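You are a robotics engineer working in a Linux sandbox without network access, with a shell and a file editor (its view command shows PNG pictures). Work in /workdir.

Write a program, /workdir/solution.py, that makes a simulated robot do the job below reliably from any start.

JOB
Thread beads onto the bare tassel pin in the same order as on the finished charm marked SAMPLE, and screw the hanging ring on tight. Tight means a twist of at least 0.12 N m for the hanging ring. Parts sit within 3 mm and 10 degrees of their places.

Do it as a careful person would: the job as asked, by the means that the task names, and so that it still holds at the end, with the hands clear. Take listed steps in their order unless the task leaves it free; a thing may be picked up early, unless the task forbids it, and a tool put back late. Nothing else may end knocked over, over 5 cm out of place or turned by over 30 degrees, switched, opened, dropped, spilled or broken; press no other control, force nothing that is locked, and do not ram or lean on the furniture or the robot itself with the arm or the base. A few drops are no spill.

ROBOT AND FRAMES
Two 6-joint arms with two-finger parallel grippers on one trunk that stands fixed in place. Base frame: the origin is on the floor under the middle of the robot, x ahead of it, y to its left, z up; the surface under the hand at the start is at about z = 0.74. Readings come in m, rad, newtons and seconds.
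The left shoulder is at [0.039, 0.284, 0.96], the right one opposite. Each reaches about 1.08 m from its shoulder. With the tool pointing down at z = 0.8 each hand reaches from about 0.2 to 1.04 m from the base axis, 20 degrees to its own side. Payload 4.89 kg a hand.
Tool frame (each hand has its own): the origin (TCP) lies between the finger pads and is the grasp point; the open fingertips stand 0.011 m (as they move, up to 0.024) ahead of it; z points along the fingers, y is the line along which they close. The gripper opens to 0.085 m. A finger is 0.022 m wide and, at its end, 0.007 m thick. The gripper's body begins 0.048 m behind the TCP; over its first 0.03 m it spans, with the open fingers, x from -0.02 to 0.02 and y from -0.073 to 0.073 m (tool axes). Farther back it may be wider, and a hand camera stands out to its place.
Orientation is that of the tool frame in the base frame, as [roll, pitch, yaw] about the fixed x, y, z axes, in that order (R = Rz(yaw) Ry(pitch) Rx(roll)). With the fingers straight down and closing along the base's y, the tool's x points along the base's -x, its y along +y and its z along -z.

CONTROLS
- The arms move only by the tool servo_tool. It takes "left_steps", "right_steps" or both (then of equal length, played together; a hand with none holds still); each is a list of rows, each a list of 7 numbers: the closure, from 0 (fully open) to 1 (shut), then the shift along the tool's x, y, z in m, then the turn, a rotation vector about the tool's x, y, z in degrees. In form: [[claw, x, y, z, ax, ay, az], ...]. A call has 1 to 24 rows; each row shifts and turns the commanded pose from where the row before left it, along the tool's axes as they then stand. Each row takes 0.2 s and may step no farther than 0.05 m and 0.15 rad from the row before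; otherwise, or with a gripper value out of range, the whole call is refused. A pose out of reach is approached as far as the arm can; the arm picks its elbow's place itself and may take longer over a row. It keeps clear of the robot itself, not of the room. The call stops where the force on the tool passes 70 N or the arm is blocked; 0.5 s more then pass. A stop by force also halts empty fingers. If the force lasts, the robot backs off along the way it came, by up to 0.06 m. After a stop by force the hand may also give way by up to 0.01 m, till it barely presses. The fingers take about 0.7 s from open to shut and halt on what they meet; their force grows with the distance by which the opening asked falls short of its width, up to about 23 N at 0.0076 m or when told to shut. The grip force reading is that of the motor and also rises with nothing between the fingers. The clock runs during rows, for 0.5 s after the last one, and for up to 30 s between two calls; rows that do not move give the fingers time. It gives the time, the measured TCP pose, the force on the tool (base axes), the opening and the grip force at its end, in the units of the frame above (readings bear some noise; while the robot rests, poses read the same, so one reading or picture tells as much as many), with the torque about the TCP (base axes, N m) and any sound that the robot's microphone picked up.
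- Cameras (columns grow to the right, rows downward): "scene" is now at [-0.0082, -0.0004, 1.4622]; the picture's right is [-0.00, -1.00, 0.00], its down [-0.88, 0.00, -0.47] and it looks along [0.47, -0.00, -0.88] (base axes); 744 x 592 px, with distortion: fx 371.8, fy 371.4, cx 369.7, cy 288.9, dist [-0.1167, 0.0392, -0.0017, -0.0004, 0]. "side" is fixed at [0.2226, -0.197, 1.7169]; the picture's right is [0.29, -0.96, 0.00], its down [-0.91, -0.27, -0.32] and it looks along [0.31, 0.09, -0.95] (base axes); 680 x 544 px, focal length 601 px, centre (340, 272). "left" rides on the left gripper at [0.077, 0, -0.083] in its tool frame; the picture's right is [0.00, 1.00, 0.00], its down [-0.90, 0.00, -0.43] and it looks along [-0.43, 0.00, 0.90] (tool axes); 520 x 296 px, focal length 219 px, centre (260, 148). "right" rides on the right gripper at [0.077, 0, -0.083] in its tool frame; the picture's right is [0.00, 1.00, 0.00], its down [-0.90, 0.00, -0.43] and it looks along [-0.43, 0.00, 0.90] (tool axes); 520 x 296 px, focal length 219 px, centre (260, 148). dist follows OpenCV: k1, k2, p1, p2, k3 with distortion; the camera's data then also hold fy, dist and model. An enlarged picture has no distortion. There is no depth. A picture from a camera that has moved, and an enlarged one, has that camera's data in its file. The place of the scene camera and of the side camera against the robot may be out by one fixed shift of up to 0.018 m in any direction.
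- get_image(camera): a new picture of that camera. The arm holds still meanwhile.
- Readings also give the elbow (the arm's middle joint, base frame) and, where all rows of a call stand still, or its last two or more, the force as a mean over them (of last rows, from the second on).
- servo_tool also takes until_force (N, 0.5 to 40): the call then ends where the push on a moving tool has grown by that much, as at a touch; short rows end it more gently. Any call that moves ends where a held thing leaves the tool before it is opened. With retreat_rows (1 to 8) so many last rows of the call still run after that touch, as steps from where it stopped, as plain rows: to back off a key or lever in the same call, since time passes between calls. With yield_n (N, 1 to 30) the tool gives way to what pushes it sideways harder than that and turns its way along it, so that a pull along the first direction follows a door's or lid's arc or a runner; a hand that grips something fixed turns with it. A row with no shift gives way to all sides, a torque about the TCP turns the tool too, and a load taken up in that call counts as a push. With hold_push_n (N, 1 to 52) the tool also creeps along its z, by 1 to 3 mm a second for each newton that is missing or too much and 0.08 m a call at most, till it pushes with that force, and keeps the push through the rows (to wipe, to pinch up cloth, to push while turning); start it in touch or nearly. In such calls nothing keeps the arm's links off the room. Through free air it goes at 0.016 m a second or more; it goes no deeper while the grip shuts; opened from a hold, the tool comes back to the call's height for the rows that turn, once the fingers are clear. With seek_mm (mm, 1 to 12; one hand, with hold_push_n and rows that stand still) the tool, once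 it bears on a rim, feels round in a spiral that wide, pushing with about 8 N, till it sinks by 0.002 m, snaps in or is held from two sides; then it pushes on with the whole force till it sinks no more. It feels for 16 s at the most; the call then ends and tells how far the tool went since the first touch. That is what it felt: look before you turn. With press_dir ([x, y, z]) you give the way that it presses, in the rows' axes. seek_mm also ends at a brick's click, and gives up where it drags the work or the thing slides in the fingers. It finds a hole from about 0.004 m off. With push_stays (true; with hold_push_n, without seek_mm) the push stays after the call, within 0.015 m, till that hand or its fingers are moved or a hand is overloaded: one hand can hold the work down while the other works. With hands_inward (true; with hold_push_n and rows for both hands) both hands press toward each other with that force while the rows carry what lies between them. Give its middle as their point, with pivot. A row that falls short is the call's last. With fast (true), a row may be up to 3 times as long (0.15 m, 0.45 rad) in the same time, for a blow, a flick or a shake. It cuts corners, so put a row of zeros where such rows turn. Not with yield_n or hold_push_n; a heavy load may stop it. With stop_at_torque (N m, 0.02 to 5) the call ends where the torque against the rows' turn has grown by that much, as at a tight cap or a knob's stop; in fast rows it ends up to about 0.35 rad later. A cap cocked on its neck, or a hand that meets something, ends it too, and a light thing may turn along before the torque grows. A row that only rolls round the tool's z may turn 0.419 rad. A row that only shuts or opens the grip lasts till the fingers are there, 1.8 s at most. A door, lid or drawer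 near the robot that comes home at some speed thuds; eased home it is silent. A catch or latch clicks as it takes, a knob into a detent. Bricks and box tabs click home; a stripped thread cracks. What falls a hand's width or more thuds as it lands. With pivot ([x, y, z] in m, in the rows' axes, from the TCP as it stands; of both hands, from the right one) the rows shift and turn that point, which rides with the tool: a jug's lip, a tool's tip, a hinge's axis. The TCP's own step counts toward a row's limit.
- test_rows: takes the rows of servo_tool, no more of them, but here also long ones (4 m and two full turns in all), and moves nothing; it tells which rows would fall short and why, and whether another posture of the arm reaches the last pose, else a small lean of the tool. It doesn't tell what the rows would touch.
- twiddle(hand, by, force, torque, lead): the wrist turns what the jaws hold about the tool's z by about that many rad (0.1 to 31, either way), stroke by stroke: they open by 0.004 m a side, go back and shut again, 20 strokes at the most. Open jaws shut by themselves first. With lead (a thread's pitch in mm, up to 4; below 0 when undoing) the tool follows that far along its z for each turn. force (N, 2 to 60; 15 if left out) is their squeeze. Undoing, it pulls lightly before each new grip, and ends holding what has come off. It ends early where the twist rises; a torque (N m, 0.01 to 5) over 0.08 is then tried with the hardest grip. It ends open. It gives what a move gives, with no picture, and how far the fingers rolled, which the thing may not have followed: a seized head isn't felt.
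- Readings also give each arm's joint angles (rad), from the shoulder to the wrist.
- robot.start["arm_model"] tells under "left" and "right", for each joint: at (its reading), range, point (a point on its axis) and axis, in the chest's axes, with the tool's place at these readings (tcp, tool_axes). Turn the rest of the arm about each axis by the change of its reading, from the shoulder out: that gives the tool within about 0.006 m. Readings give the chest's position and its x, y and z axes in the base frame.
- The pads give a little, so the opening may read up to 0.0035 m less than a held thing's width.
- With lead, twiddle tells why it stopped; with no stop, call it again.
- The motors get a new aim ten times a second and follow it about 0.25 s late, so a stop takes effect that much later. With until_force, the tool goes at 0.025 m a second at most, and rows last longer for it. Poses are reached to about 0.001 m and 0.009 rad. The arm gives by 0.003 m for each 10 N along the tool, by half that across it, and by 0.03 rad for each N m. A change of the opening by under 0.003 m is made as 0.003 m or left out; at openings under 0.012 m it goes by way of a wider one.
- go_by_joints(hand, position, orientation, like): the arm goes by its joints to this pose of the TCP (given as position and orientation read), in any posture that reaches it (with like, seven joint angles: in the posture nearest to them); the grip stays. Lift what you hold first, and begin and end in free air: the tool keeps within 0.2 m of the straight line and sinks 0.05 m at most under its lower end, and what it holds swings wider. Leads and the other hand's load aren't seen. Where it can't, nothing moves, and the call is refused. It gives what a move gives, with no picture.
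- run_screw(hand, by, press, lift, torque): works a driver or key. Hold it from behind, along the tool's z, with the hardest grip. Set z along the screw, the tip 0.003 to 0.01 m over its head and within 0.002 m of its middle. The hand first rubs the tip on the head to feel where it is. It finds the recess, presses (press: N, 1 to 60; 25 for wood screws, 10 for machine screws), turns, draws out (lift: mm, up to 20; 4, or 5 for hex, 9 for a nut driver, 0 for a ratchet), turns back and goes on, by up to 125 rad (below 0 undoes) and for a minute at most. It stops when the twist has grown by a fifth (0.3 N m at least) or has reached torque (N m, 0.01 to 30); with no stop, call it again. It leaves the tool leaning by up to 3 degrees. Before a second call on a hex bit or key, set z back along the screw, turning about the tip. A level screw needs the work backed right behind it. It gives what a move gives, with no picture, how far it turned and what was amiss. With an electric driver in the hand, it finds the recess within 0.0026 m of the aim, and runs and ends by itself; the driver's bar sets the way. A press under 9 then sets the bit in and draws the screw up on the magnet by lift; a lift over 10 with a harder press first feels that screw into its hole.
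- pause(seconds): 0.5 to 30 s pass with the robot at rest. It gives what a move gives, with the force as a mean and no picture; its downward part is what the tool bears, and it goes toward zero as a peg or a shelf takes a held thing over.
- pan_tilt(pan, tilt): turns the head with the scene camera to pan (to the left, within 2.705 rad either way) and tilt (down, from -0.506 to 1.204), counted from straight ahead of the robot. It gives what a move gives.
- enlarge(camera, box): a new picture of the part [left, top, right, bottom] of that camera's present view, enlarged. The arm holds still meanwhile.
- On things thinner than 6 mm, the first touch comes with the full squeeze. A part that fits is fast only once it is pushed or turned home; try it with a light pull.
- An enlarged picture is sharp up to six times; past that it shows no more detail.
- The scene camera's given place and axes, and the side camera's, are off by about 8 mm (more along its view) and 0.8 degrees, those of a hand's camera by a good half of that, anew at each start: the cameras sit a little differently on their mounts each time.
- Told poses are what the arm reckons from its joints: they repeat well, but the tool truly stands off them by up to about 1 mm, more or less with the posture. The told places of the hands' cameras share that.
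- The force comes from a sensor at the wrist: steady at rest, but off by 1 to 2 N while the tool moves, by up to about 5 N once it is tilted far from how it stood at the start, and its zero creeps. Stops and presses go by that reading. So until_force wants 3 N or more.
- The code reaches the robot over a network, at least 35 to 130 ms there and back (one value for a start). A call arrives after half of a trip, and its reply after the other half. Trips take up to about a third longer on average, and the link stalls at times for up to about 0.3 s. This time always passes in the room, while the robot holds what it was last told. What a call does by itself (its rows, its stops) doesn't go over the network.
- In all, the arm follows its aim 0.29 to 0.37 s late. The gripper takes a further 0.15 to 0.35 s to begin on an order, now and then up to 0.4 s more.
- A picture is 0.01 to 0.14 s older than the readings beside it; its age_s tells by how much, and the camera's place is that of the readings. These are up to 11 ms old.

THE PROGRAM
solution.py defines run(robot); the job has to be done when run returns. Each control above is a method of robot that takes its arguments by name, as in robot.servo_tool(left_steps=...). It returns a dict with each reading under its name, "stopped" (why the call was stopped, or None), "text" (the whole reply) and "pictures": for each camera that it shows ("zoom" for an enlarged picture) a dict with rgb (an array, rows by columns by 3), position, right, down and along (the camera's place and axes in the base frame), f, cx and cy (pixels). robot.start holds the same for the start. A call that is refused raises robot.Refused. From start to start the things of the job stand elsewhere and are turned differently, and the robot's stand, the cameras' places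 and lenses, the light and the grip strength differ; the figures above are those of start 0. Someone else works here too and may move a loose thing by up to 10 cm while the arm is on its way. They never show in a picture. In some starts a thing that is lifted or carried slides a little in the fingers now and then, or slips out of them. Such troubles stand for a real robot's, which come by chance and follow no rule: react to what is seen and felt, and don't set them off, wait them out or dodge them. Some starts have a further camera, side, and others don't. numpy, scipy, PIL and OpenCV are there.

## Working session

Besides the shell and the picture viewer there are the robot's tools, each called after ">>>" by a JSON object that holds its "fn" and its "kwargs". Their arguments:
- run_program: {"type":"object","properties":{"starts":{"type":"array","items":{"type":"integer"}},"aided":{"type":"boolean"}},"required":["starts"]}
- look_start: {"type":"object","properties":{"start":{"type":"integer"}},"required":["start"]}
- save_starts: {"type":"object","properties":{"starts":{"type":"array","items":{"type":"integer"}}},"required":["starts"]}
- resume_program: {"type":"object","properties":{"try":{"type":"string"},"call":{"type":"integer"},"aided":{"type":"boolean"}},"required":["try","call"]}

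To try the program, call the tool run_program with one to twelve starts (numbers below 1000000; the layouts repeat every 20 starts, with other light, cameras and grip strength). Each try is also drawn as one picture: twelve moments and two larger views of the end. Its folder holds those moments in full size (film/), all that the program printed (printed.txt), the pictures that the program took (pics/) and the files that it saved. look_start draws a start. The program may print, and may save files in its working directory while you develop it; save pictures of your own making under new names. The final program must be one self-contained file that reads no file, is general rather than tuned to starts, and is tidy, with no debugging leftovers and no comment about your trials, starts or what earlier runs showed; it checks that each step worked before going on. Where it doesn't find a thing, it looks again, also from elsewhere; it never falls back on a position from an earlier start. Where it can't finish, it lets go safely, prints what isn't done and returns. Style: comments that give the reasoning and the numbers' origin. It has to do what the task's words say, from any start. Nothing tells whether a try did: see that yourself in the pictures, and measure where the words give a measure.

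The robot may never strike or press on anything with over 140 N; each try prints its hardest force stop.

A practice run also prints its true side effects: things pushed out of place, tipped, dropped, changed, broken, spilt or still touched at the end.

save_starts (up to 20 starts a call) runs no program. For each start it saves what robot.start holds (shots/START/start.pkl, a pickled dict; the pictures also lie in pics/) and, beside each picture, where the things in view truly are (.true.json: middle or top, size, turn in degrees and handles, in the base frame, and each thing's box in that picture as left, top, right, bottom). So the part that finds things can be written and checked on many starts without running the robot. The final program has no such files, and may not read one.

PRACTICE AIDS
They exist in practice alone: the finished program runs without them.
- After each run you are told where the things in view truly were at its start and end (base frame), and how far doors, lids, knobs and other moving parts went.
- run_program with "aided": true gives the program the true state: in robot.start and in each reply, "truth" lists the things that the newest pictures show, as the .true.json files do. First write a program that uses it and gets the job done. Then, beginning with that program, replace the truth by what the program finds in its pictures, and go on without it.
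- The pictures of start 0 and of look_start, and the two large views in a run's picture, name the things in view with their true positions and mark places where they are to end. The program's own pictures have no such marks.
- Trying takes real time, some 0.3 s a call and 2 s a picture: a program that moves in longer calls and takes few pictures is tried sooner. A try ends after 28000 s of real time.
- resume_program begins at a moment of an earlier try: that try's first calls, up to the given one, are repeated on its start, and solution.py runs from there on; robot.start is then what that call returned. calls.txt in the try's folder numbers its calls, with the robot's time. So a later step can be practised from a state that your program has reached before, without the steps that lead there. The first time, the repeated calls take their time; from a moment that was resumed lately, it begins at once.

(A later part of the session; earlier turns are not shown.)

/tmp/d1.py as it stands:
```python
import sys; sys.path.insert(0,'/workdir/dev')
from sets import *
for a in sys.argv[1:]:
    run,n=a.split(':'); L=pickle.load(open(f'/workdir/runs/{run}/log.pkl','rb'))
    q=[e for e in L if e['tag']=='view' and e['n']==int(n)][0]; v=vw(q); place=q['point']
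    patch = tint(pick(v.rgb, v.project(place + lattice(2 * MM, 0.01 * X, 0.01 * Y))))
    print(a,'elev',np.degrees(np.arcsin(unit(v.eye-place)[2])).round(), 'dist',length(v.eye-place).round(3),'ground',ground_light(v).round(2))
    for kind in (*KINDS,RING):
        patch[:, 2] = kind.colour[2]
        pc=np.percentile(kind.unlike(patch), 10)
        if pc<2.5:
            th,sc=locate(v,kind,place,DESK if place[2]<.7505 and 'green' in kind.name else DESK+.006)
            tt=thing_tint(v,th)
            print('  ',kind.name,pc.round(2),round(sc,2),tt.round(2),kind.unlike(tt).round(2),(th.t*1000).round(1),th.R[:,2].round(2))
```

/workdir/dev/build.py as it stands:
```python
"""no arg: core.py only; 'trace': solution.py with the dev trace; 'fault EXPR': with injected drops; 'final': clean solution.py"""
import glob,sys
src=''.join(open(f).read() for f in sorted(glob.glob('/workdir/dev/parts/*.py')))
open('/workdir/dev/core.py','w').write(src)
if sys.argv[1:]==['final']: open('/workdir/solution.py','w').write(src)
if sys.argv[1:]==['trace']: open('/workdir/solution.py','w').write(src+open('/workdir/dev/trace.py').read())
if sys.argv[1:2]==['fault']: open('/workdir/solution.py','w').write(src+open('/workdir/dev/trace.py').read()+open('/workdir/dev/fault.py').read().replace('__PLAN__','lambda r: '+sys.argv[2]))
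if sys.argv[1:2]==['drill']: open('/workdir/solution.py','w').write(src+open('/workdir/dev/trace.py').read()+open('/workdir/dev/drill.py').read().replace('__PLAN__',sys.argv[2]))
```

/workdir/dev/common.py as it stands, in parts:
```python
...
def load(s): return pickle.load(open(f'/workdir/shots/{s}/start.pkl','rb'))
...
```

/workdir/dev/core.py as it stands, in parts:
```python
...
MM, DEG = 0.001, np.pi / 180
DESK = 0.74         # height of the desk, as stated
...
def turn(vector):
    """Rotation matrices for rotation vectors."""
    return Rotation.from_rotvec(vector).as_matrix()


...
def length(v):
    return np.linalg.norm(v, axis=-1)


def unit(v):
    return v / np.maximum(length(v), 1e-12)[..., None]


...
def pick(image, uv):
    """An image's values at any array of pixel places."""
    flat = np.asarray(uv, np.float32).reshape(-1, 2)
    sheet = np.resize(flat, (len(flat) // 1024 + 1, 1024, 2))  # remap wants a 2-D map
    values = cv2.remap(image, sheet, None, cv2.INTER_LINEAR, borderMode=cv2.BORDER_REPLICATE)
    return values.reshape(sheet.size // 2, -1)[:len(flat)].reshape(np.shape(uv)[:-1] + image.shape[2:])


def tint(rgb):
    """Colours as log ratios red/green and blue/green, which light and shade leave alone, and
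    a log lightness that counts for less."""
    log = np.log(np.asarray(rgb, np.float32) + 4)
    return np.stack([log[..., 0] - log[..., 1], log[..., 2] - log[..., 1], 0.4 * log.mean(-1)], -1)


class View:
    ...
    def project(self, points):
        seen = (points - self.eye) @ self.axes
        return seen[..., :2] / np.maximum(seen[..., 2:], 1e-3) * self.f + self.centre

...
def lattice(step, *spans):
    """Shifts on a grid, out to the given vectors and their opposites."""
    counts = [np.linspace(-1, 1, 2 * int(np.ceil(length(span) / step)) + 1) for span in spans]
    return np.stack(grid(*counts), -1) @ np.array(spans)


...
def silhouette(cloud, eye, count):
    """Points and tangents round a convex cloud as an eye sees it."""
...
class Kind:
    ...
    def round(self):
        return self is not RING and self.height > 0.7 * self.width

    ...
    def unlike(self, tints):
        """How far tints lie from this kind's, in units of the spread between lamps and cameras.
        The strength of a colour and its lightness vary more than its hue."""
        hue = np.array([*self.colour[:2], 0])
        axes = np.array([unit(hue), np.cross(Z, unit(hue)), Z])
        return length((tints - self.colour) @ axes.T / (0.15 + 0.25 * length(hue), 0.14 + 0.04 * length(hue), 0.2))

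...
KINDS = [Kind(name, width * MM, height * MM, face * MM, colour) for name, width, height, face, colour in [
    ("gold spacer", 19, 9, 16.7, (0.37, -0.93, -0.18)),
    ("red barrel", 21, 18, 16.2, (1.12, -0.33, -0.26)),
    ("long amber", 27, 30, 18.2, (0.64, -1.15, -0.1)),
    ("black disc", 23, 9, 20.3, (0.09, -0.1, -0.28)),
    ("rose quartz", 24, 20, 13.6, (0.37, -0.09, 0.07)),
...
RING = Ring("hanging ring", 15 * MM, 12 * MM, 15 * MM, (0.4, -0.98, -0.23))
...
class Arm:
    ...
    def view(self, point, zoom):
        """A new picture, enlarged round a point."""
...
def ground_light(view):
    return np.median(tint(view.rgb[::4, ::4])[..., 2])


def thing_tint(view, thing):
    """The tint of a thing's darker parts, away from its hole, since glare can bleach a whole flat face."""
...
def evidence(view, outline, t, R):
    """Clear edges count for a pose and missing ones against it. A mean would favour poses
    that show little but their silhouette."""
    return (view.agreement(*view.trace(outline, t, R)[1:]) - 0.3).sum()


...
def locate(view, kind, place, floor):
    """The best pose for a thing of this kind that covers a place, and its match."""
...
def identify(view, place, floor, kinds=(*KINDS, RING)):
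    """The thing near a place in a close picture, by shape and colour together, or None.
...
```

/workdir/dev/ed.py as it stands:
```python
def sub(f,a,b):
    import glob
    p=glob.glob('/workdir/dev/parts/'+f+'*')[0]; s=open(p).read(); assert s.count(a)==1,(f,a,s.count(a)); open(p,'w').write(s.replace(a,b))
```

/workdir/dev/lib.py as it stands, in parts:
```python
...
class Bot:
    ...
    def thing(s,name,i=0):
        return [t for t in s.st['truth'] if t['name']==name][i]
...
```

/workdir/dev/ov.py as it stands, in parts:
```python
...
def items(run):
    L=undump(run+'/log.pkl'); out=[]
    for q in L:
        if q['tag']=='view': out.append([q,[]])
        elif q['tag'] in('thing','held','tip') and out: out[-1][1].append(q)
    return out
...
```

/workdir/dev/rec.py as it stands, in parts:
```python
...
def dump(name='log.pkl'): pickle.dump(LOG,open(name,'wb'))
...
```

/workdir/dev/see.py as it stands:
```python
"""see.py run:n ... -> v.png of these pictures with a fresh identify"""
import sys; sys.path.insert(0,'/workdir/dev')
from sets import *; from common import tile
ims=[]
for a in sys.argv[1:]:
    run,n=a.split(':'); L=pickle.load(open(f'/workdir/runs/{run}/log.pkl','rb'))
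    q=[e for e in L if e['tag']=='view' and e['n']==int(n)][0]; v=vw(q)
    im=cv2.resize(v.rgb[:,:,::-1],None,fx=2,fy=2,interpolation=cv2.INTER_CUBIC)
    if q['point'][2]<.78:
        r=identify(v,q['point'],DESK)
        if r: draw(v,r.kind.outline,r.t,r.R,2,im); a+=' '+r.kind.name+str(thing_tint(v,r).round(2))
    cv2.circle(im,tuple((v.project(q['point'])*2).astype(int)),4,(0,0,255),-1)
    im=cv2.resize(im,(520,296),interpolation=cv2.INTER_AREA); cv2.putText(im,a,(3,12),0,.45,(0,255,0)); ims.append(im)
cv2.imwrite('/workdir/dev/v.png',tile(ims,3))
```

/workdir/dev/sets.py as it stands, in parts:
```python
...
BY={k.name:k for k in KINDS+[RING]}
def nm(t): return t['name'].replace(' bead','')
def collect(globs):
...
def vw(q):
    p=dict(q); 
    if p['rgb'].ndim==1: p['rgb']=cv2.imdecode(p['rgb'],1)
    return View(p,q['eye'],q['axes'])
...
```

```bash
cd /workdir/dev; cat /tmp/bash_jobs.1000/7acb53077544/std*; cat > /tmp/b1.py <<'E'
import sys; sys.path.insert(0,'/workdir/dev')
from sets import *
R=pickle.load(open('/tmp/bands.pkl','rb'))
def band(px,a,b): n=len(px); return np.median(px[int(n*a):int(n*b)].astype(float),0)
for k in BY:
    S=[r for r in R if r['kind']==k and r['err']<.005 and r['score']>.5]
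    print(k,len(S),BY[k].colour)
    for a,b in ((.05,.3),(.35,.65),(.7,.95)):
        B=np.array([band(r['px'],a,b) for r in S]); u=BY[k].unlike(B)
        print('   ',a,b,'med',np.median(B,0).round(2),'sd',B.std(0).round(2),'L',np.percentile(B[:,2],[0,1,5,95,99,100]).round(2),'unlike',np.percentile(u,[50,95,99,100]).round(2))
E
python /tmp/b1.py
```

```text
real	10m30.312s
user	20m23.746s
sys	0m13.108s
3656
gold spacer 605 (0.37, -0.93, -0.18)
    0.05 0.3 med [ 0.41 -0.96 -0.19] sd [0.08 0.21 0.13] L [-0.4  -0.38 -0.33  0.06  0.08  0.1 ] unlike [0.79 1.43 1.66 1.9 ]
    0.35 0.65 med [ 0.23 -0.75  0.13] sd [0.08 0.17 0.11] L [-0.2  -0.12 -0.03  0.32  0.37  0.46] unlike [1.71 3.03 3.65 3.88]
    0.7 0.95 med [ 0.22 -0.73  0.16] sd [0.08 0.18 0.12] L [-0.18 -0.1  -0.01  0.34  0.41  0.46] unlike [1.85 3.38 3.73 3.95]
red barrel 307 (1.12, -0.33, -0.26)
    0.05 0.3 med [ 1.18 -0.47 -0.24] sd [0.15 0.14 0.08] L [-0.51 -0.43 -0.37 -0.15 -0.06 -0.04] unlike [0.84 1.68 1.89 1.99]
    0.35 0.65 med [ 0.99 -0.22 -0.09] sd [0.15 0.09 0.07] L [-0.27 -0.22 -0.2   0.02  0.05  0.12] unlike [1.06 1.86 2.14 2.53]
    0.7 0.95 med [ 0.9  -0.12  0.03] sd [0.2  0.09 0.08] L [-0.18 -0.08 -0.03  0.22  0.31  0.34] unlike [1.75 2.99 3.67 3.71]
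long amber 328 (0.64, -1.15, -0.1)
    0.05 0.3 med [ 0.68 -1.3  -0.13] sd [0.04 0.24 0.08] L [-0.4  -0.38 -0.28 -0.01  0.03  0.04] unlike [0.77 1.56 1.91 2.02]
    0.35 0.65 med [ 0.65 -1.15 -0.01] sd [0.05 0.21 0.06] L [-0.22 -0.18 -0.12  0.08  0.1   0.15] unlike [0.64 1.42 1.66 1.88]
    0.7 0.95 med [ 0.57 -0.74  0.12] sd [0.08 0.19 0.05] L [-0.02  0.01  0.05  0.22  0.27  0.4 ] unlike [1.56 2.61 3.08 3.49]
black disc 337 (0.09, -0.1, -0.28)
    0.05 0.3 med [ 0.12 -0.15 -0.29] sd [0.07 0.08 0.08] L [-0.54 -0.49 -0.44 -0.19 -0.15 -0.09] unlike [0.6  1.43 1.95 2.6 ]
    0.35 0.65 med [ 0.01 -0.04 -0.1 ] sd [0.05 0.07 0.13] L [-0.33 -0.32 -0.27  0.16  0.28  0.29] unlike [1.2  2.41 2.88 3.  ]
    0.7 0.95 med [ 0.01 -0.03 -0.07] sd [0.05 0.07 0.14] L [-0.32 -0.31 -0.24  0.21  0.29  0.34] unlike [1.28 2.59 2.94 3.16]
rose quartz 379 (0.37, -0.09, 0.07)
    0.05 0.3 med [ 0.38 -0.09  0.05] sd [0.04 0.06 0.08] L [-0.2  -0.15 -0.08  0.17  0.21  0.28] unlike [0.46 1.03 1.44 1.93]
    0.35 0.65 med [ 0.36 -0.06  0.16] sd [0.03 0.05 0.06] L [-0.02  0.02  0.05  0.26  0.3   0.36] unlike [0.6  1.11 1.29 1.74]
    0.7 0.95 med [ 0.3  -0.04  0.28] sd [0.05 0.05 0.06] L [0.1  0.11 0.13 0.34 0.39 0.43] unlike [1.16 1.57 1.83 2.12]
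white disc 289 (0.04, -0.1, 0.21)
    0.05 0.3 med [ 0.05 -0.13  0.27] sd [0.04 0.05 0.1 ] L [-0.12 -0.03  0.05  0.33  0.39  0.42] unlike [0.54 1.08 1.42 1.77]
    0.35 0.65 med [ 0.03 -0.1   0.35] sd [0.03 0.04 0.04] L [0.19 0.2  0.26 0.38 0.43 0.47] unlike [0.76 0.97 1.2  1.55]
    0.7 0.95 med [ 0.02 -0.09  0.36] sd [0.03 0.04 0.04] L [0.19 0.2  0.27 0.4  0.46 0.48] unlike [0.8  1.03 1.26 1.61]
green jade 262 (-0.55, -0.38, -0.14)
    0.05 0.3 med [-0.49 -0.45 -0.17] sd [0.1  0.07 0.09] L [-0.43 -0.42 -0.3  -0.02  0.07  0.09] unlike [0.71 2.06 2.91 3.17]
    0.35 0.65 med [-0.54 -0.37 -0.  ] sd [0.09 0.05 0.07] L [-0.2  -0.19 -0.13  0.07  0.11  0.14] unlike [0.8  1.27 1.4  1.6 ]
    0.7 0.95 med [-0.5  -0.29  0.09] sd [0.15 0.11 0.07] L [-0.06 -0.01  0.02  0.24  0.28  0.39] unlike [1.27 2.38 2.84 4.2 ]
blue barrel 200 (-0.19, 0.52, -0.21)
    0.05 0.3 med [-0.19  0.49 -0.24] sd [0.04 0.07 0.04] L [-0.37 -0.36 -0.34 -0.18 -0.17 -0.15] unlike [0.35 0.74 0.97 1.1 ]
    0.35 0.65 med [-0.18  0.5  -0.13] sd [0.06 0.08 0.05] L [-0.24 -0.24 -0.22 -0.04 -0.01  0.  ] unlike [0.56 0.98 1.17 1.18]
    0.7 0.95 med [-0.17  0.48 -0.09] sd [0.06 0.09 0.06] L [-0.17 -0.16 -0.14  0.02  0.19  0.21] unlike [0.7  1.32 2.52 2.59]
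purple amethyst 242 (0.41, 0.53, -0.15)
    0.05 0.3 med [ 0.39  0.47 -0.17] sd [0.03 0.07 0.03] L [-0.26 -0.25 -0.22 -0.11 -0.08 -0.06] unlike [0.39 0.84 0.85 1.03]
    0.35 0.65 med [ 0.39  0.52 -0.07] sd [0.03 0.07 0.02] L [-0.15 -0.15 -0.13 -0.04 -0.01  0.02] unlike [0.53 0.82 0.97 1.03]
    0.7 0.95 med [ 0.37  0.5  -0.02] sd [0.05 0.08 0.03] L [-0.06 -0.05 -0.05  0.01  0.09  0.11] unlike [0.72 1.1  1.73 1.87]
hanging ring 573 (0.4, -0.98, -0.23)
    0.05 0.3 med [ 0.46 -1.08 -0.23] sd [0.07 0.22 0.09] L [-0.46 -0.44 -0.39 -0.1  -0.02  0.06] unlike [0.57 1.56 1.87 2.15]
    0.35 0.65 med [ 0.34 -0.91 -0.09] sd [0.06 0.12 0.08] L [-0.32 -0.25 -0.21  0.07  0.12  0.17] unlike [0.83 1.62 1.97 2.28]
    0.7 0.95 med [ 0.26 -0.77  0.09] sd [0.07 0.13 0.09] L [-0.1  -0.06 -0.03  0.25  0.32  0.36] unlike [1.73 2.64 3.37 3.66]
```

```bash
cd /workdir/dev; cat > /tmp/b2.py <<'E'
import sys; sys.path.insert(0,'/workdir/dev')
from sets import *
R=pickle.load(open('/tmp/bands.pkl','rb'))
S={k:[r for r in R if r['kind']==k and r['err']<.006 and r['score']>.5] for k in BY}
def L(px,a,b,f): n=len(px); return f(px[int(n*a):int(n*b),2].astype(float))
for f in (np.median,np.mean):
  for a,b in ((0,.1),(0,.2),(.05,.3),(0,.4),(0,.5),(0.05,.5),(0,.6),(0,1),(.1,.4),(.2,.4),(.2,.5)):
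    B=np.sort([L(r['px'],a,b,f) for r in S['black disc']]); W=np.sort([L(r['px'],a,b,f) for r in S['white disc']])
    print(f.__name__,a,b,'black',np.median(B).round(2),B[-4:].round(2),'white',W[:4].round(2),np.median(W).round(2),'gap',round(W[0]-B[-1],2),round(W[3]-B[-4],2))
for r in sorted(S['white disc'],key=lambda r:L(r['px'],.05,.3,np.median))[:5]: print('W',r['run'],r['n'],r['pin'],r['tilt'],round(r['elev'],2))
for r in sorted(S['black disc'],key=lambda r:-L(r['px'],.05,.3,np.median))[:5]: print('B',r['run'],r['n'],r['pin'],r['tilt'],round(r['elev'],2))
E
python /tmp/b2.py
```

```text
median 0 0.1 black -0.43 [-0.22 -0.22 -0.21 -0.2 ] white [-0.25 -0.24 -0.23 -0.19] 0.1 gap -0.05 0.03
median 0 0.2 black -0.38 [-0.18 -0.17 -0.17 -0.16] white [-0.18 -0.15 -0.14 -0.12] 0.19 gap -0.02 0.05
median 0.05 0.3 black -0.29 [-0.15 -0.14 -0.13 -0.09] white [-0.12 -0.06 -0.03 -0.02] 0.27 gap -0.03 0.12
median 0 0.4 black -0.26 [-0.03 -0.02 -0.01  0.04] white [-0.1  -0.03 -0.01  0.01] 0.29 gap -0.14 0.04
median 0 0.5 black -0.18 [0.14 0.16 0.17 0.17] white [-0.05  0.03  0.05  0.05] 0.32 gap -0.22 -0.08
median 0.05 0.5 black -0.16 [0.24 0.26 0.27 0.27] white [-0.03  0.04  0.07  0.08] 0.33 gap -0.3 -0.16
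median 0 0.6 black -0.14 [0.27 0.27 0.28 0.28] white [-0.01  0.05  0.09  0.1 ] 0.34 gap -0.29 -0.17
median 0 1 black -0.1 [0.28 0.28 0.28 0.29] white [0.19 0.19 0.19 0.2 ] 0.35 gap -0.1 -0.09
median 0.1 0.4 black -0.18 [0.13 0.16 0.16 0.17] white [-0.05  0.03  0.05  0.05] 0.32 gap -0.21 -0.08
median 0.2 0.4 black -0.14 [0.27 0.27 0.28 0.28] white [-0.01  0.05  0.09  0.1 ] 0.34 gap -0.29 -0.17
median 0.2 0.5 black -0.13 [0.28 0.28 0.28 0.28] white [0.02 0.08 0.13 0.14] 0.34 gap -0.26 -0.14
mean 0 0.1 black -0.44 [-0.23 -0.22 -0.21 -0.21] white [-0.25 -0.25 -0.24 -0.19] 0.09 gap -0.04 0.04
mean 0 0.2 black -0.38 [-0.2  -0.19 -0.18 -0.16] white [-0.19 -0.15 -0.15 -0.13] 0.17 gap -0.03 0.07
mean 0.05 0.3 black -0.29 [-0.14 -0.14 -0.13 -0.1 ] white [-0.12 -0.04 -0.04 -0.03] 0.26 gap -0.01 0.11
mean 0 0.4 black -0.26 [-0.13 -0.12 -0.1  -0.09] white [-0.1  -0.03 -0.02 -0.02] 0.25 gap -0.01 0.11
mean 0 0.5 black -0.23 [-0.07 -0.07 -0.05 -0.04] white [-0.06  0.03  0.04  0.04] 0.27 gap -0.01 0.12
mean 0.05 0.5 black -0.2 [-0.02 -0.02  0.01  0.01] white [-0.03  0.05  0.07  0.08] 0.29 gap -0.04 0.1
mean 0 0.6 black -0.21 [-0.02 -0.02 -0.    0.01] white [-0.    0.07  0.09  0.09] 0.28 gap -0.01 0.12
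mean 0 1 black -0.15 [0.1  0.1  0.11 0.12] white [0.11 0.13 0.16 0.16] 0.31 gap -0.01 0.06
mean 0.1 0.4 black -0.2 [-0.02 -0.01  0.    0.02] white [-0.06  0.02  0.05  0.05] 0.3 gap -0.08 0.07
mean 0.2 0.4 black -0.15 [0.17 0.17 0.18 0.19] white [-0.02  0.05  0.09  0.1 ] 0.33 gap -0.2 -0.07
mean 0.2 0.5 black -0.14 [0.21 0.21 0.22 0.22] white [0.04 0.12 0.15 0.15] 0.34 gap -0.18 -0.05
W 027_start129 600 False 0 0.7
W 032_start149 507 False 0 0.87
W 016_start3 99 False 0 0.7
W 022_start129 209 False 0 0.71
W 027_start125 935 False 0 0.71
B 020_start110 150 True 0 0.94
B 016_start0 175 True 0 0.94
B 020_start105 137 True 0 0.94
B 022_start139 167 True 0 0.93
B 016_start4 175 True 0 0.95
```

```bash
cd /workdir/dev; cp -r parts parts_ctx8; cat > /tmp/e1.py <<'E'
import sys; sys.path.insert(0,'/workdir/dev')
from ed import sub
sub('45','''def thing_tint(view, thing):
    """The tint of a thing's darker parts, away from its hole, since glare can bleach a whole flat face."""
    rim = silhouette(thing.kind.cloud, (view.eye - thing.t) @ thing.R, 32)[0] @ thing.R.T
    points = thing.t + np.multiply.outer(np.arange(0.5, 0.97, 0.02), rim).reshape(-1, 3)
    pixels = tint(pick(view.rgb, view.project(points)))
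    darker = pixels[np.argsort(pixels[:, 2])[len(pixels) // 20:len(pixels) * 6 // 20]]
    return np.median(darker, 0) - ground_light(view) * Z
''','''def thing_tints(view, thing):
    """Two tints of a thing, away from its hole. Glare bleaches lit faces and the desk colours shaded
    ones, so the hue is that of its darkest or of its middle third; the lightness is the darkest's."""
    rim = silhouette(thing.kind.cloud, (view.eye - thing.t) @ thing.R, 32)[0] @ thing.R.T
    points = thing.t + np.multiply.outer(np.arange(0.5, 0.97, 0.02), rim).reshape(-1, 3)
    pixels = tint(pick(view.rgb, view.project(points)))
    dark, middle, _ = (np.median(third, 0) for third in np.array_split(pixels[np.argsort(pixels[:, 2])], 3))
    return np.array([(*hue[:2], dark[2] - ground_light(view)) for hue in (dark, middle)])
''')
sub('45','miss = kind.unlike(thing_tint(view, thing))','miss = kind.unlike(thing_tints(view, thing)).min()')
sub('25','(0.09, -0.1, -0.28)','(0.09, -0.1, -0.33)')
sub('25','(0.04, -0.1, 0.21)','(0.04, -0.1, 0.15)')
sub('60','''    return [(thing.t, (width, width), across, 5),
            (thing.t, (height, width), along, 75) if kind.round else (thing.t, (height, height), along, 5)]
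''','''    sizes = width, height, np.hypot(height, kind.face)  # a round bead can be taken askew, too
    return [(thing.t, (width, width), across, 5),
            (thing.t, (min(sizes), max(sizes)), along, 75) if kind.round else (thing.t, (height, height), along, 5)]
''')
E
python /tmp/e1.py; python build.py; sed -i 's/thing_tint(v,r)/thing_tints(v,r)[0]/' see.py; sed -i 's/tt=thing_tint(v,th)/tt=thing_tints(v,th)[0]/' /tmp/d1.py
cat > t_id.py <<'E'
"""t_id.py GLOBS: identify on the close-ups of traced runs"""
import sys; sys.path.insert(0,'/workdir/dev')
from sets import *
from multiprocessing import Pool
import os
cv2.setNumThreads(1)
def one(q,T):
    if q['point'][2]>.78: return None
    floor=DESK+(.006 if (T and T['foot_top_z'][0]>.743) else 0); place=q['point']
    if T and nm(T)=='hanging ring' and abs(place[2]-.75)>1e-4: place=place+.7*(np.array(T['centre'])-place)
    r=identify(vw(q),place,floor)
    if not T: return r and ('FALSE',q['run'],q['n'],r.kind.name,place.round(3))
    if not r: return 'MISS',q['run'],q['n'],nm(T),T['tilt'],((np.array(T['centre'])-place)*1000).round(0)
    if r.kind.name!=nm(T): return 'WRONG',q['run'],q['n'],nm(T),T['tilt'],r.kind.name,((np.array(T['centre'])-place)*1000).round(0)
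    e=(r.t+r.R[:,2]*.0115*(r.kind is RING)-T['centre'])*1000; tilt=np.degrees(np.arccos(abs(r.R[2,2]).clip(0,1))); tt=min(T['tilt'],180-T['tilt'])
    if length(e)>4 or abs(tilt-tt)>8: return 'OFF',q['run'],q['n'],nm(T),T['tilt'],round(tilt),e.round(1)
    return 'ok',
def per(run):
    R=[r for r in (one(*c) for c in collect([run])[0]) if r]
    for r in R:
        if r[0]!='ok': print(*r,flush=True)
    return sum(r[0]=='ok' for r in R)
runs=sorted(os.path.basename(p) for g in sys.argv[1:] for p in glob.glob('/workdir/runs/'+g))
with Pool(2) as p: print(sum(p.map(per,runs,1)),'ok')
E
cat t_stack.py; time OMP_NUM_THREADS=1 python t_id.py '032*' '020_start10*'
```

```text
import sys; sys.path.insert(0,'/workdir/dev')
from sets import *
import glob,re,json
ORDER=['gold spacer','red barrel','long amber','black disc','rose quartz','white disc','green jade','gold spacer']
def cases():
  for f in sorted(glob.glob('/workdir/runs/0[2-9]*/log.pkl')+glob.glob('/workdir/runs/019*/log.pkl')):
    L=pickle.load(open(f,'rb')); t=None
    for e in L:
        if e['tag']=='view': q=e
        if e['tag']=='say' and e['text'].startswith('settle stand'): t=np.array(json.loads(re.search(r'\[.*\]',e['text'])[0]))/1e3
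        if e['tag']=='say' and e['text'].startswith('stack'):
            T=q['truth'] or []; pin=[x for x in T if 'tassel pin' in x['name']]
            sample=not pin or length(np.array(pin[0]['centre'][:2])-t[:2])>.05
            n=8 if sample else sum('bead' in x['name'] and x['centre'][2]>.85 and length(np.array(x['centre'][:2])-t[:2])<.01 for x in T)
            yield f.split('/')[3],q['n'],vw(q),t+FOOT*Z,n,sample
def probe(view,foot,n):
    out=[];light=ground_light(view); facing=bearing(view.eye-foot)
    shifts=lattice(0.4*MM,2*MM*heading(facing+np.pi/2),2*MM*Z); front=heading(facing+np.arange(-50,51,10)*DEG)
    for k in range(min(n+1,8)):
        options=[]
        for kind in KINDS:
            outline=partial(flank_outline,kind)
            t=search([view],outline,foot+kind.height/2*Z,np.eye(3),shifts)
            skin=t+0.48*kind.width*front+np.outer((-0.2,0,0.2),kind.height*Z)[:,None]
            colour=np.median(tint(pick(view.rgb,view.project(skin))),(0,1))-light*Z
            options.append((match([view],outline,t,np.eye(3))-0.2*kind.unlike(colour),kind,t))
        w,kind,t=max(options,key=lambda o:o[0])
        rod=matches([view],partial(rod_outline,0.002,0.009),foot,np.eye(3),lattice(.3*MM,2*MM*heading(facing+np.pi/2))).max()
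        out.append((w,rod,kind.name)); foot=np.r_[t[:2],foot[2]+kind.height]
    return out
if __name__=='__main__':
  real=[];ph=[];bad=0;N=0
  for run,c,v,foot,n,sample in cases():
    got=[k.name for k in read_stack(v,foot)]; N+=1
    if got!=ORDER[:n]: bad+=1; print('WRONG',run,c,n,[g[:3] for g in got])
    if len(sys.argv)>1:
        o=probe(v,foot,n); real+=[x[:2] for x in o[:n]]
        if n<8: print(run,c,n,'next',np.round(o[-1][:2],2),o[-1][2])
  print(bad,'of',N)
  if real: real=np.array(real); print('real worth',np.percentile(real[:,0],[0,1,5,50]).round(2),'rod',np.percentile(real[:,1],[50,95,99,100]).round(2),'diff',np.percentile(real[:,0]-real[:,1],[0,1,5,50]).round(2))
FALSE 020_start105 37 hanging ring [ 0.552 -0.228  0.75 ]
MISS 032_start142 117 hanging ring 0 [-2.  9.  7.]
OFF 032_start142 139 red barrel 95 86 [ 1.5  0.8 -5.5]
OFF 032_start142 140 rose quartz 99 61 [ 2.3 -0.8 -5. ]
OFF 032_start142 149 red barrel 95 85 [-4.5 -1.  -5.5]
OFF 032_start142 401 long amber 95 35 [ 2.2  0.5 -0.5]
FALSE 032_start145 36 hanging ring [ 0.552 -0.228  0.75 ]
FALSE 032_start145 258 hanging ring [ 0.554 -0.228  0.75 ]
FALSE 032_start145 356 hanging ring [ 0.554 -0.226  0.75 ]
FALSE 032_start145 434 hanging ring [ 0.552 -0.232  0.75 ]
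OFF 032_start149 96 rose quartz 129 52 [ 1.6 -0.1 -5. ]
OFF 032_start149 101 rose quartz 129 55 [ 1.   3.5 -5. ]
OFF 032_start149 144 rose quartz 51 51 [ 2.4  0.7 -4.9]
OFF 032_start149 233 long amber 95 90 [-1.2  0.8 -4.5]
OFF 032_start149 240 long amber 95 88 [ 1.2 -1.3 -4.5]
OFF 032_start149 251 long amber 95 89 [-2.6  0.7 -4.5]
OFF 032_start149 272 long amber 95 88 [-0.8 -0.4 -4.4]
OFF 032_start149 279 long amber 95 85 [-3.9 -1.1 -4.5]
OFF 032_start149 583 rose quartz 51 83 [ 3.  2. -5.]
WRONG 032_start153 36 red barrel 0 rose quartz [ 1. -1.  5.]
WRONG 032_start153 229 hanging ring 104 gold spacer [ 0.  1. -0.]
FALSE 032_start153 266 black disc [ 0.328 -0.572  0.75 ]
FALSE 032_start153 267 black disc [ 0.318 -0.573  0.752]
FALSE 032_start153 269 black disc [ 0.288 -0.574  0.75 ]
FALSE 032_start153 455 black disc [ 0.34  -0.572  0.75 ]
FALSE 032_start153 457 black disc [ 0.406 -0.572  0.75 ]
FALSE 032_start153 473 black disc [ 0.364 -0.574  0.75 ]
FALSE 032_start153 474 black disc [ 0.302 -0.574  0.75 ]
FALSE 032_start153 475 black disc [ 0.312 -0.572  0.751]
FALSE 032_start153 477 black disc [ 0.45  -0.574  0.75 ]
OFF 032_start155 80 rose quartz 81 32 [ 0.9 -0.9 -4.9]
OFF 032_start155 84 rose quartz 81 46 [ 2.7 -1.1 -5.1]
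MISS 032_start155 88 rose quartz 81 [ 1.  0. -1.]
OFF 032_start155 141 rose quartz 81 48 [-0.8 -0.5  1.1]
OFF 032_start155 152 rose quartz 81 77 [-1.2  6.4  0.8]
OFF 032_start155 156 rose quartz 81 82 [-2.3  4.   0.7]
OFF 032_start155 218 red barrel 85 85 [-0.2  1.4 -5.4]
OFF 032_start155 223 red barrel 85 86 [-3.9  2.6 -5.4]
FALSE 032_start155 626 black disc [ 0.578 -0.572  0.75 ]
OFF 032_start156 155 rose quartz 99 81 [-2.7 -1.7 -5. ]
OFF 032_start156 308 long amber 85 85 [-1.9  1.2 -4.5]
FALSE 032_start156 310 white disc [ 0.58  -0.344  0.75 ]
OFF 032_start156 431 long amber 85 86 [ 1.6  2.8 -4.5]
OFF 032_start156 432 rose quartz 99 32 [ 0.9  1.2 -5. ]
WRONG 032_start156 453 green jade 180 purple amethyst [ 1.  1. -0.]
WRONG 032_start156 455 green jade 180 purple amethyst [ 1.  1. -0.]
MISS 032_start156 469 long amber 85 [-0.  6.  8.]
OFF 032_start156 491 long amber 85 86 [-1.4  1.9 -4.5]
405 ok
real	6m23.917s
user	11m48.137s
sys	0m4.667s
```

```bash
cd /workdir; for c in 020_start105:37 032_start145:36 032_start145:258 032_start153:36 032_start153:229 032_start153:266 032_start153:455 032_start153:474 032_start155:626 032_start156:310 032_start156:453; do r=${c%:*}; n=${c#*:}; echo $c $(grep "^\[$n " runs/$r/trace.txt | grep identify); done; python dev/see.py 020_start105:37 032_start145:258 032_start153:36 032_start153:229 032_start153:266 032_start153:474 032_start155:626 032_start156:310 032_start156:453
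```

```text
020_start105:37 [37 t=23] identify hanging ring [552.0, -228.0, 750.0] tilt 0/0 err [0.6, 0.0, 0.2]
032_start145:36 [36 t=22] identify hanging ring [552.0, -228.0, 750.0] tilt 0/0 err [0.1, -0.8, 0.2]
032_start145:258 [258 t=318] identify hanging ring [554.0, -228.0, 750.0] tilt 0/0 err [-0.8, -0.8, 0.2]
032_start153:36 [36 t=28] identify None [322.0, -198.0, 750.0] None
032_start153:229 [229 t=301] identify hanging ring [632.4, -83.2, 746.5] tilt 72/104 err [0.4, -0.5, -0.7]
032_start153:266 [266 t=338] identify black disc [328.0, -572.0, 750.0] tilt 89/0 err [-65.3, -520.8, 7.5]
032_start153:455 [455 t=515] identify black disc [340.0, -572.0, 750.0] tilt 89/0 err [-52.2, -520.0, 7.5]
032_start153:474 [474 t=529] identify black disc [302.0, -574.0, 750.0] tilt 89/0 err [-71.2, -519.7, 7.5]
032_start155:626 [626 t=731] identify black disc [578.0, -572.0, 750.0] tilt 88/0 err [10.9, -627.4, 7.5]
032_start156:310 [310 t=366] identify white disc [580.0, -344.0, 750.0] tilt 89/0 err [-49.9, -335.5, 13.5]
032_start156:453 [453 t=512] identify purple amethyst [511.9, -323.8, 753.1] tilt 2/0 err [-0.9, 0.3, 0.2]
```

View /workdir/dev/v.png

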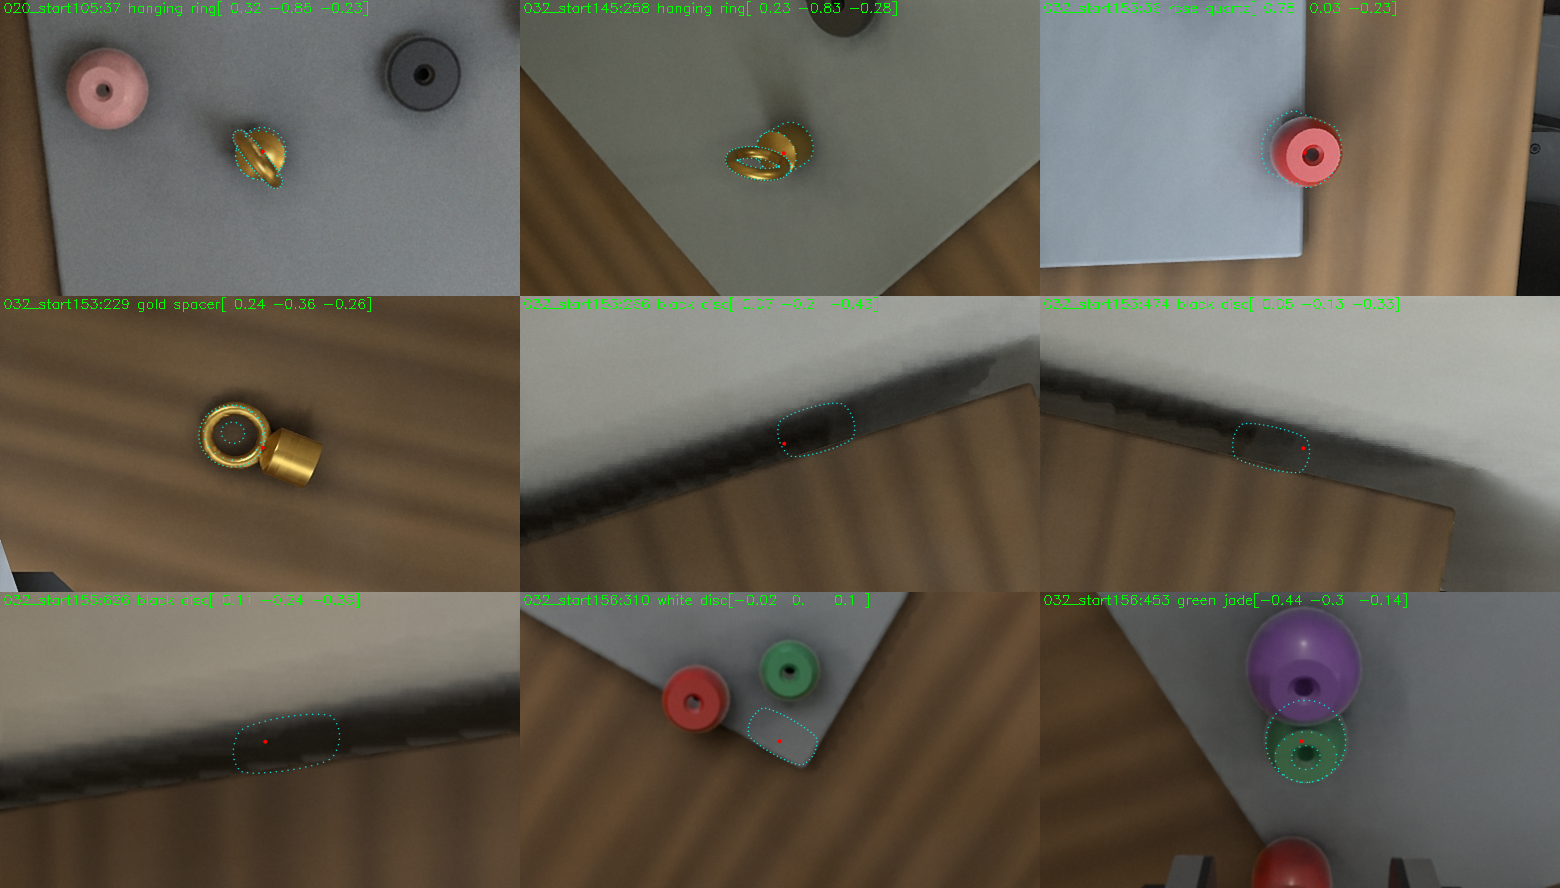

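```bash
cd /workdir/dev; cat > /tmp/d1.py <<'E'
import sys; sys.path.insert(0,'/workdir/dev')
from sets import *
for a in sys.argv[1:]:
    run,n,*fl=a.split(':'); L=pickle.load(open(f'/workdir/runs/{run}/log.pkl','rb'))
    q=[e for e in L if e['tag']=='view' and e['n']==int(n)][0]; v=vw(q); place=q['point']
    patch = tint(pick(v.rgb, v.project(place + lattice(2 * MM, 0.01 * X, 0.01 * Y))))
    print(a,'elev',np.degrees(np.arcsin(unit(v.eye-place)[2])).round(), 'dist',length(v.eye-place).round(3),'ground',ground_light(v).round(2))
    for kind in (*KINDS,RING):
        patch[:, 2] = kind.colour[2]
        pc=np.percentile(kind.unlike(patch), 10)
        if pc<2.:
            th,sc=locate(v,kind,place,DESK+(.006 if fl else 0))
            tt=thing_tints(v,th); u=kind.unlike(tt)
            if sc-.17*u.min()>.2: print('  ',kind.name,pc.round(2),'sc',round(sc,2),'ev',round(evidence(v,kind.outline,th.t,th.R)),tt.round(2).tolist(),u.round(2),(th.t*1000).round(1),th.R[:,2].round(2))
E
python /tmp/d1.py 032_start153:36:b 032_start153:229 032_start153:266 032_start153:474 032_start155:626 032_start156:310 032_start156:453:b 032_start149:398 032_start149:432; python - <<'E'
import pickle,collections
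R=pickle.load(open('/tmp/bands.pkl','rb'))
print(collections.Counter((r['kind'],round(min(r['tilt'],180-r['tilt'])/10)*10) for r in R if r['kind'] in('black disc','white disc','gold spacer')))
E
grep -n "red barrel" ../runs/032_start153/trace.txt | head -5
```

```text
032_start153:36:b elev 75.0 dist 0.424 ground 1.95
   red barrel 1.59 sc 0.94 ev 53 [[0.8600000143051147, 0.029999999329447746, -0.23000000417232513], [0.6100000143051147, 0.019999999552965164, -0.23000000417232513]] [1.68 1.7 ] [ 322.9 -199.1  755. ] [-0.  0.  1.]
   rose quartz 1.06 sc 0.74 ev 21 [[0.75, 0.029999999329447746, -0.23000000417232513], [0.15000000596046448, 0.05999999865889549, -0.23000000417232513]] [2.42 1.91] [ 325.6 -200.1  758. ] [0.3  0.95 0.02]
032_start153:229 elev 71.0 dist 0.439 ground 1.73
   gold spacer 0.38 sc 0.83 ev 44 [[0.23999999463558197, -0.36000001430511475, -0.25999999046325684], [0.27000001072883606, -0.800000011920929, -0.25999999046325684]] [1.59 0.63] [633.9 -73.  747.1] [0.26 0.28 0.93]
   black disc 1.26 sc 0.58 ev 23 [[0.23999999463558197, -0.36000001430511475, -0.23000000417232513], [0.23999999463558197, -0.4399999976158142, -0.23000000417232513]] [1.73 2.17] [634.2 -72.2 744.5] [ 0. -0.  1.]
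   rose quartz 1.57 sc 0.63 ev 27 [[0.25, -0.3700000047683716, -0.25], [0.25, -0.3799999952316284, -0.25]] [2.52 2.56] [637.  -72.8 751.7] [-0.24  0.3   0.92]
   hanging ring 0.44 sc 0.75 ev 59 [[0.33000001311302185, -0.8700000047683716, -0.09000000357627869], [0.27000001072883606, -0.800000011920929, -0.09000000357627869]] [0.77 0.91] [631.2 -91.9 748.7] [ 0.19  0.93 -0.3 ]
032_start153:266 elev 78.0 dist 0.42 ground 1.73
   black disc 0.46 sc 0.58 ev 13 [[0.07000000029802322, -0.20000000298023224, -0.4300000071525574], [0.029999999329447746, -0.12999999523162842, -0.4300000071525574]] [0.85 0.66] [ 317.7 -572.8  751.5] [ 0.03  1.   -0.01]
032_start153:474 elev 80.0 dist 0.417 ground 1.77
   black disc 0.42 sc 0.49 ev 9 [[0.05000000074505806, -0.12999999523162842, -0.33000001311302185], [0.03999999910593033, -0.12999999523162842, -0.33000001311302185]] [0.36 0.39] [ 311.8 -571.7  751.5] [0.   1.   0.02]
032_start155:626 elev 75.0 dist 0.394 ground 1.68
   black disc 0.27 sc 0.54 ev 12 [[0.10999999940395355, -0.23999999463558197, -0.3499999940395355], [0.07999999821186066, -0.17000000178813934, -0.3499999940395355]] [0.85 0.44] [ 573.9 -570.4  751.5] [ 0.03  1.   -0.03]
032_start156:310 elev 79.0 dist 0.427 ground 1.68
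   white disc 0.57 sc 0.52 ev 11 [[-0.019999999552965164, 0.0, 0.10000000149011612], [-0.019999999552965164, 0.0, 0.10000000149011612]] [0.72 0.71] [ 579.7 -341.7  751.5] [-0.02  1.    0.  ]
032_start156:453:b elev 57.0 dist 0.156 ground 1.76
   green jade 0.25 sc 0.66 ev 30 [[-0.4300000071525574, -0.30000001192092896, -0.14000000059604645], [-0.4699999988079071, -0.36000001430511475, -0.14000000059604645]] [0.46 0.31] [ 511.7 -322.8  753. ] [0.01 0.   1.  ]
   purple amethyst 0.28 sc 0.78 ev 39 [[0.3499999940395355, 0.5099999904632568, -0.019999999552965164], [0.3700000047683716, 0.5400000214576721, -0.019999999552965164]] [0.71 0.71] [ 494.1 -314.7  756.2] [-0.03 -0.02  1.  ]
032_start149:398 elev 13.0 dist 0.156 ground 1.82
   gold spacer 1.54 sc 0.7 ev 33 [[-0.17000000178813934, -0.6000000238418579, -0.41999998688697815], [-0.2199999988079071, -0.3499999940395355, -0.41999998688697815]] [2.76 2.93] [ 609.9 -132.   749.3] [-0.69  0.73 -0.01]
   green jade 1.08 sc 0.85 ev 45 [[-0.17000000178813934, -0.6000000238418579, -0.4300000071525574], [-0.23000000417232513, -0.3499999940395355, -0.4300000071525574]] [2.84 1.94] [ 609.7 -131.6  749.2] [ 0.5  -0.85 -0.16]
032_start149:432 elev 61.0 dist 0.16 ground 1.77
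   green jade 0.35 sc 0.77 ev 38 [[-0.05000000074505806, -0.5799999833106995, -0.25], [-0.4300000071525574, -0.36000001430511475, -0.25]] [2.88 0.73] [ 608.8 -130.3  749.5] [-0.51  0.85  0.12]
Counter({('gold spacer', 0): 605, ('black disc', 0): 326, ('white disc', 0): 280, ('black disc', 20): 11, ('white disc', 20): 8, ('white disc', 80): 1})
19:[43 t=35] identify red barrel [322.0, -200.0, 750.0] tilt 0/0 err [0.4, -0.9, -0.0]
100:[157 t=214] identify red barrel [323.4, -199.9, 755.0] tilt 0/0 err [0.4, 0.6, 0.1]
101:[157 t=214] == grip red barrel left lean 0 way 1.0 open 12.0 [0.0, 0.0, 16.3] [-1.0, 0.7, 1.6, 0.0, 0.0, 1.8]
104:[162 t=223] held red barrel [0.7, -0.0, 16.3] moved [0.1, -0.1, 0.0] turned [0.2 1.3 0. ] 0.85
107:[169 t=229] held red barrel [0.7, -0.0, 16.3] moved [0.0, -0.0, 0.0] turned [-0.1  0.2  0. ] 0.83
```

```bash
cd /workdir/dev; python - <<'E'
import pickle
L=pickle.load(open('/workdir/runs/032_start153/log.pkl','rb'))
q=[e for e in L if e['tag']=='view'][35]
for t in q['truth']: print({k:v for k,v in t.items()})
E
```

```text
{'name': 'gold spacer bead', 'centre': [0.512, -0.448, 0.744], 'size': [0.019, 0.019, 0.009], 'yaw': 81.0, 'tilt': 0, 'foot_top_z': [0.74, 0.749]}
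{'name': 'red barrel bead', 'centre': [0.323, -0.199, 0.755], 'size': [0.021, 0.021, 0.018], 'yaw': -78.0, 'tilt': 0, 'foot_top_z': [0.746, 0.764]}
{'name': 'long amber bead', 'centre': [0.507, -0.408, 0.755], 'size': [0.027, 0.027, 0.03], 'yaw': -91.0, 'tilt': 0, 'foot_top_z': [0.74, 0.77]}
{'name': 'black disc bead', 'centre': [0.383, -0.052, 0.744], 'size': [0.023, 0.023, 0.009], 'yaw': -16.0, 'tilt': 0, 'foot_top_z': [0.74, 0.749]}
{'name': 'rose quartz bead', 'centre': [0.574, -0.051, 0.75], 'size': [0.024, 0.024, 0.02], 'yaw': -106.0, 'tilt': 0, 'foot_top_z': [0.74, 0.76]}
{'name': 'white disc bead', 'centre': [0.555, -0.238, 0.744], 'size': [0.023, 0.023, 0.009], 'yaw': -137.0, 'tilt': 0, 'foot_top_z': [0.74, 0.749]}
{'name': 'green jade bead', 'centre': [0.274, -0.081, 0.747], 'size': [0.019, 0.019, 0.014], 'yaw': 133.0, 'tilt': 0, 'foot_top_z': [0.74, 0.754]}
{'name': 'gold spacer bead', 'centre': [0.399, 0.118, 0.744], 'size': [0.019, 0.019, 0.009], 'yaw': 180.0, 'tilt': 0, 'foot_top_z': [0.74, 0.749]}
{'name': 'hanging ring', 'centre': [0.608, -0.142, 0.757], 'size': [0.02, 0.015, 0.035], 'yaw': 160.0, 'tilt': 0, 'foot_top_z': [0.74, 0.775]}
{'name': 'tassel pin', 'centre': [0.488, -0.06, 0.871], 'size': [0.022, 0.022, 0.213], 'yaw': -90.0, 'tilt': 0, 'foot_top_z': [0.764, 0.977]}
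{'name': 'finished charm', 'centre': [0.548, 0.11, 0.885], 'size': [0.027, 0.027, 0.242], 'yaw': -90.0, 'tilt': 0, 'foot_top_z': [0.764, 1.006]}
{'name': 'bead board', 'centre': [0.418, -0.255, 0.743], 'size': [0.19, 0.19, 0.006], 'yaw': -88.0, 'tilt': 0, 'foot_top_z': [0.74, 0.746]}
{'name': 'blue barrel bead', 'centre': [0.354, -0.255, 0.755], 'size': [0.021, 0.021, 0.018], 'yaw': 92.0, 'tilt': 0, 'foot_top_z': [0.746, 0.764]}
{'name': 'purple amethyst bead', 'centre': [0.419, -0.316, 0.756], 'size': [0.024, 0.024, 0.02], 'yaw': 92.0, 'tilt': 0, 'foot_top_z': [0.746, 0.766]}
{'name': 'rubber band tin', 'centre': [0.523, 0.34, 0.761], 'size': [0.092, 0.052, 0.042], 'yaw': -93.0, 'tilt': 0, 'foot_top_z': [0.74, 0.782]}
{'name': 'paper clip box', 'centre': [0.428, 0.34, 0.76], 'size': [0.08, 0.05, 0.04], 'yaw': -86.0, 'tilt': 0, 'foot_top_z': [0.74, 0.78]}
```

```bash
cd /workdir/dev; cp core.py /tmp/core_tab.py; cat > t_table.py <<'E'
"""all candidate fits of every close-up on the desk -> /tmp/table/RUN.pkl"""
import sys,os; sys.path.insert(0,'/workdir/dev')
from sets import *
from multiprocessing import Pool
cv2.setNumThreads(1); os.makedirs('/tmp/table',exist_ok=True)
def per(run):
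    if os.path.exists(f'/tmp/table/{run}.pkl'): return
    out=[]
    for q,_ in collect([run])[0]:
        place=q['point']
        if place[2]>.78: continue
        v=vw(q); B=[t for t in q['truth'] if t['name']=='bead board']; floor=DESK
        if B and (np.abs((place-B[0]['centre'])@turn(B[0]['yaw']*DEG*Z))[:2]<.095).all(): floor+=.006
        T=[(nm(t),np.array(t['centre']),t['tilt']) for t in q['truth'] if nm(t) in BY and length(np.array(t['centre'])-place)<.05]
        patch=tint(pick(v.rgb,v.project(place+lattice(2*MM,0.01*X,0.01*Y)))); C=[]
        for kind in BY.values():
            patch[:,2]=kind.colour[2]; pc=np.percentile(kind.unlike(patch),10)
            if pc<2.0:
                th,sc=locate(v,kind,place,floor)
                C.append(dict(kind=kind.name,pc=pc,sc=sc,ev=evidence(v,kind.outline,th.t,th.R),miss=kind.unlike(thing_tints(v,th)),t=th.t,R=th.R,middle=th.middle))
        out.append(dict(run=run,n=q['n'],place=place,eye=v.eye,T=T,C=C))
    pickle.dump(out,open(f'/tmp/table/{run}.pkl','wb'))
runs=[os.path.basename(p) for g in sys.argv[1:] for p in sorted(glob.glob('/workdir/runs/'+g))]
with Pool(2) as p: p.map(per,runs,1)
E
OMP_NUM_THREADS=1 nohup nice -n 19 python t_table.py '032*' '031*' '027*' '022*' '020*' '025*' '021*' '019*' > /tmp/table.log 2>&1 &
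python build.py trace; echo ok
```

```text
ok
```

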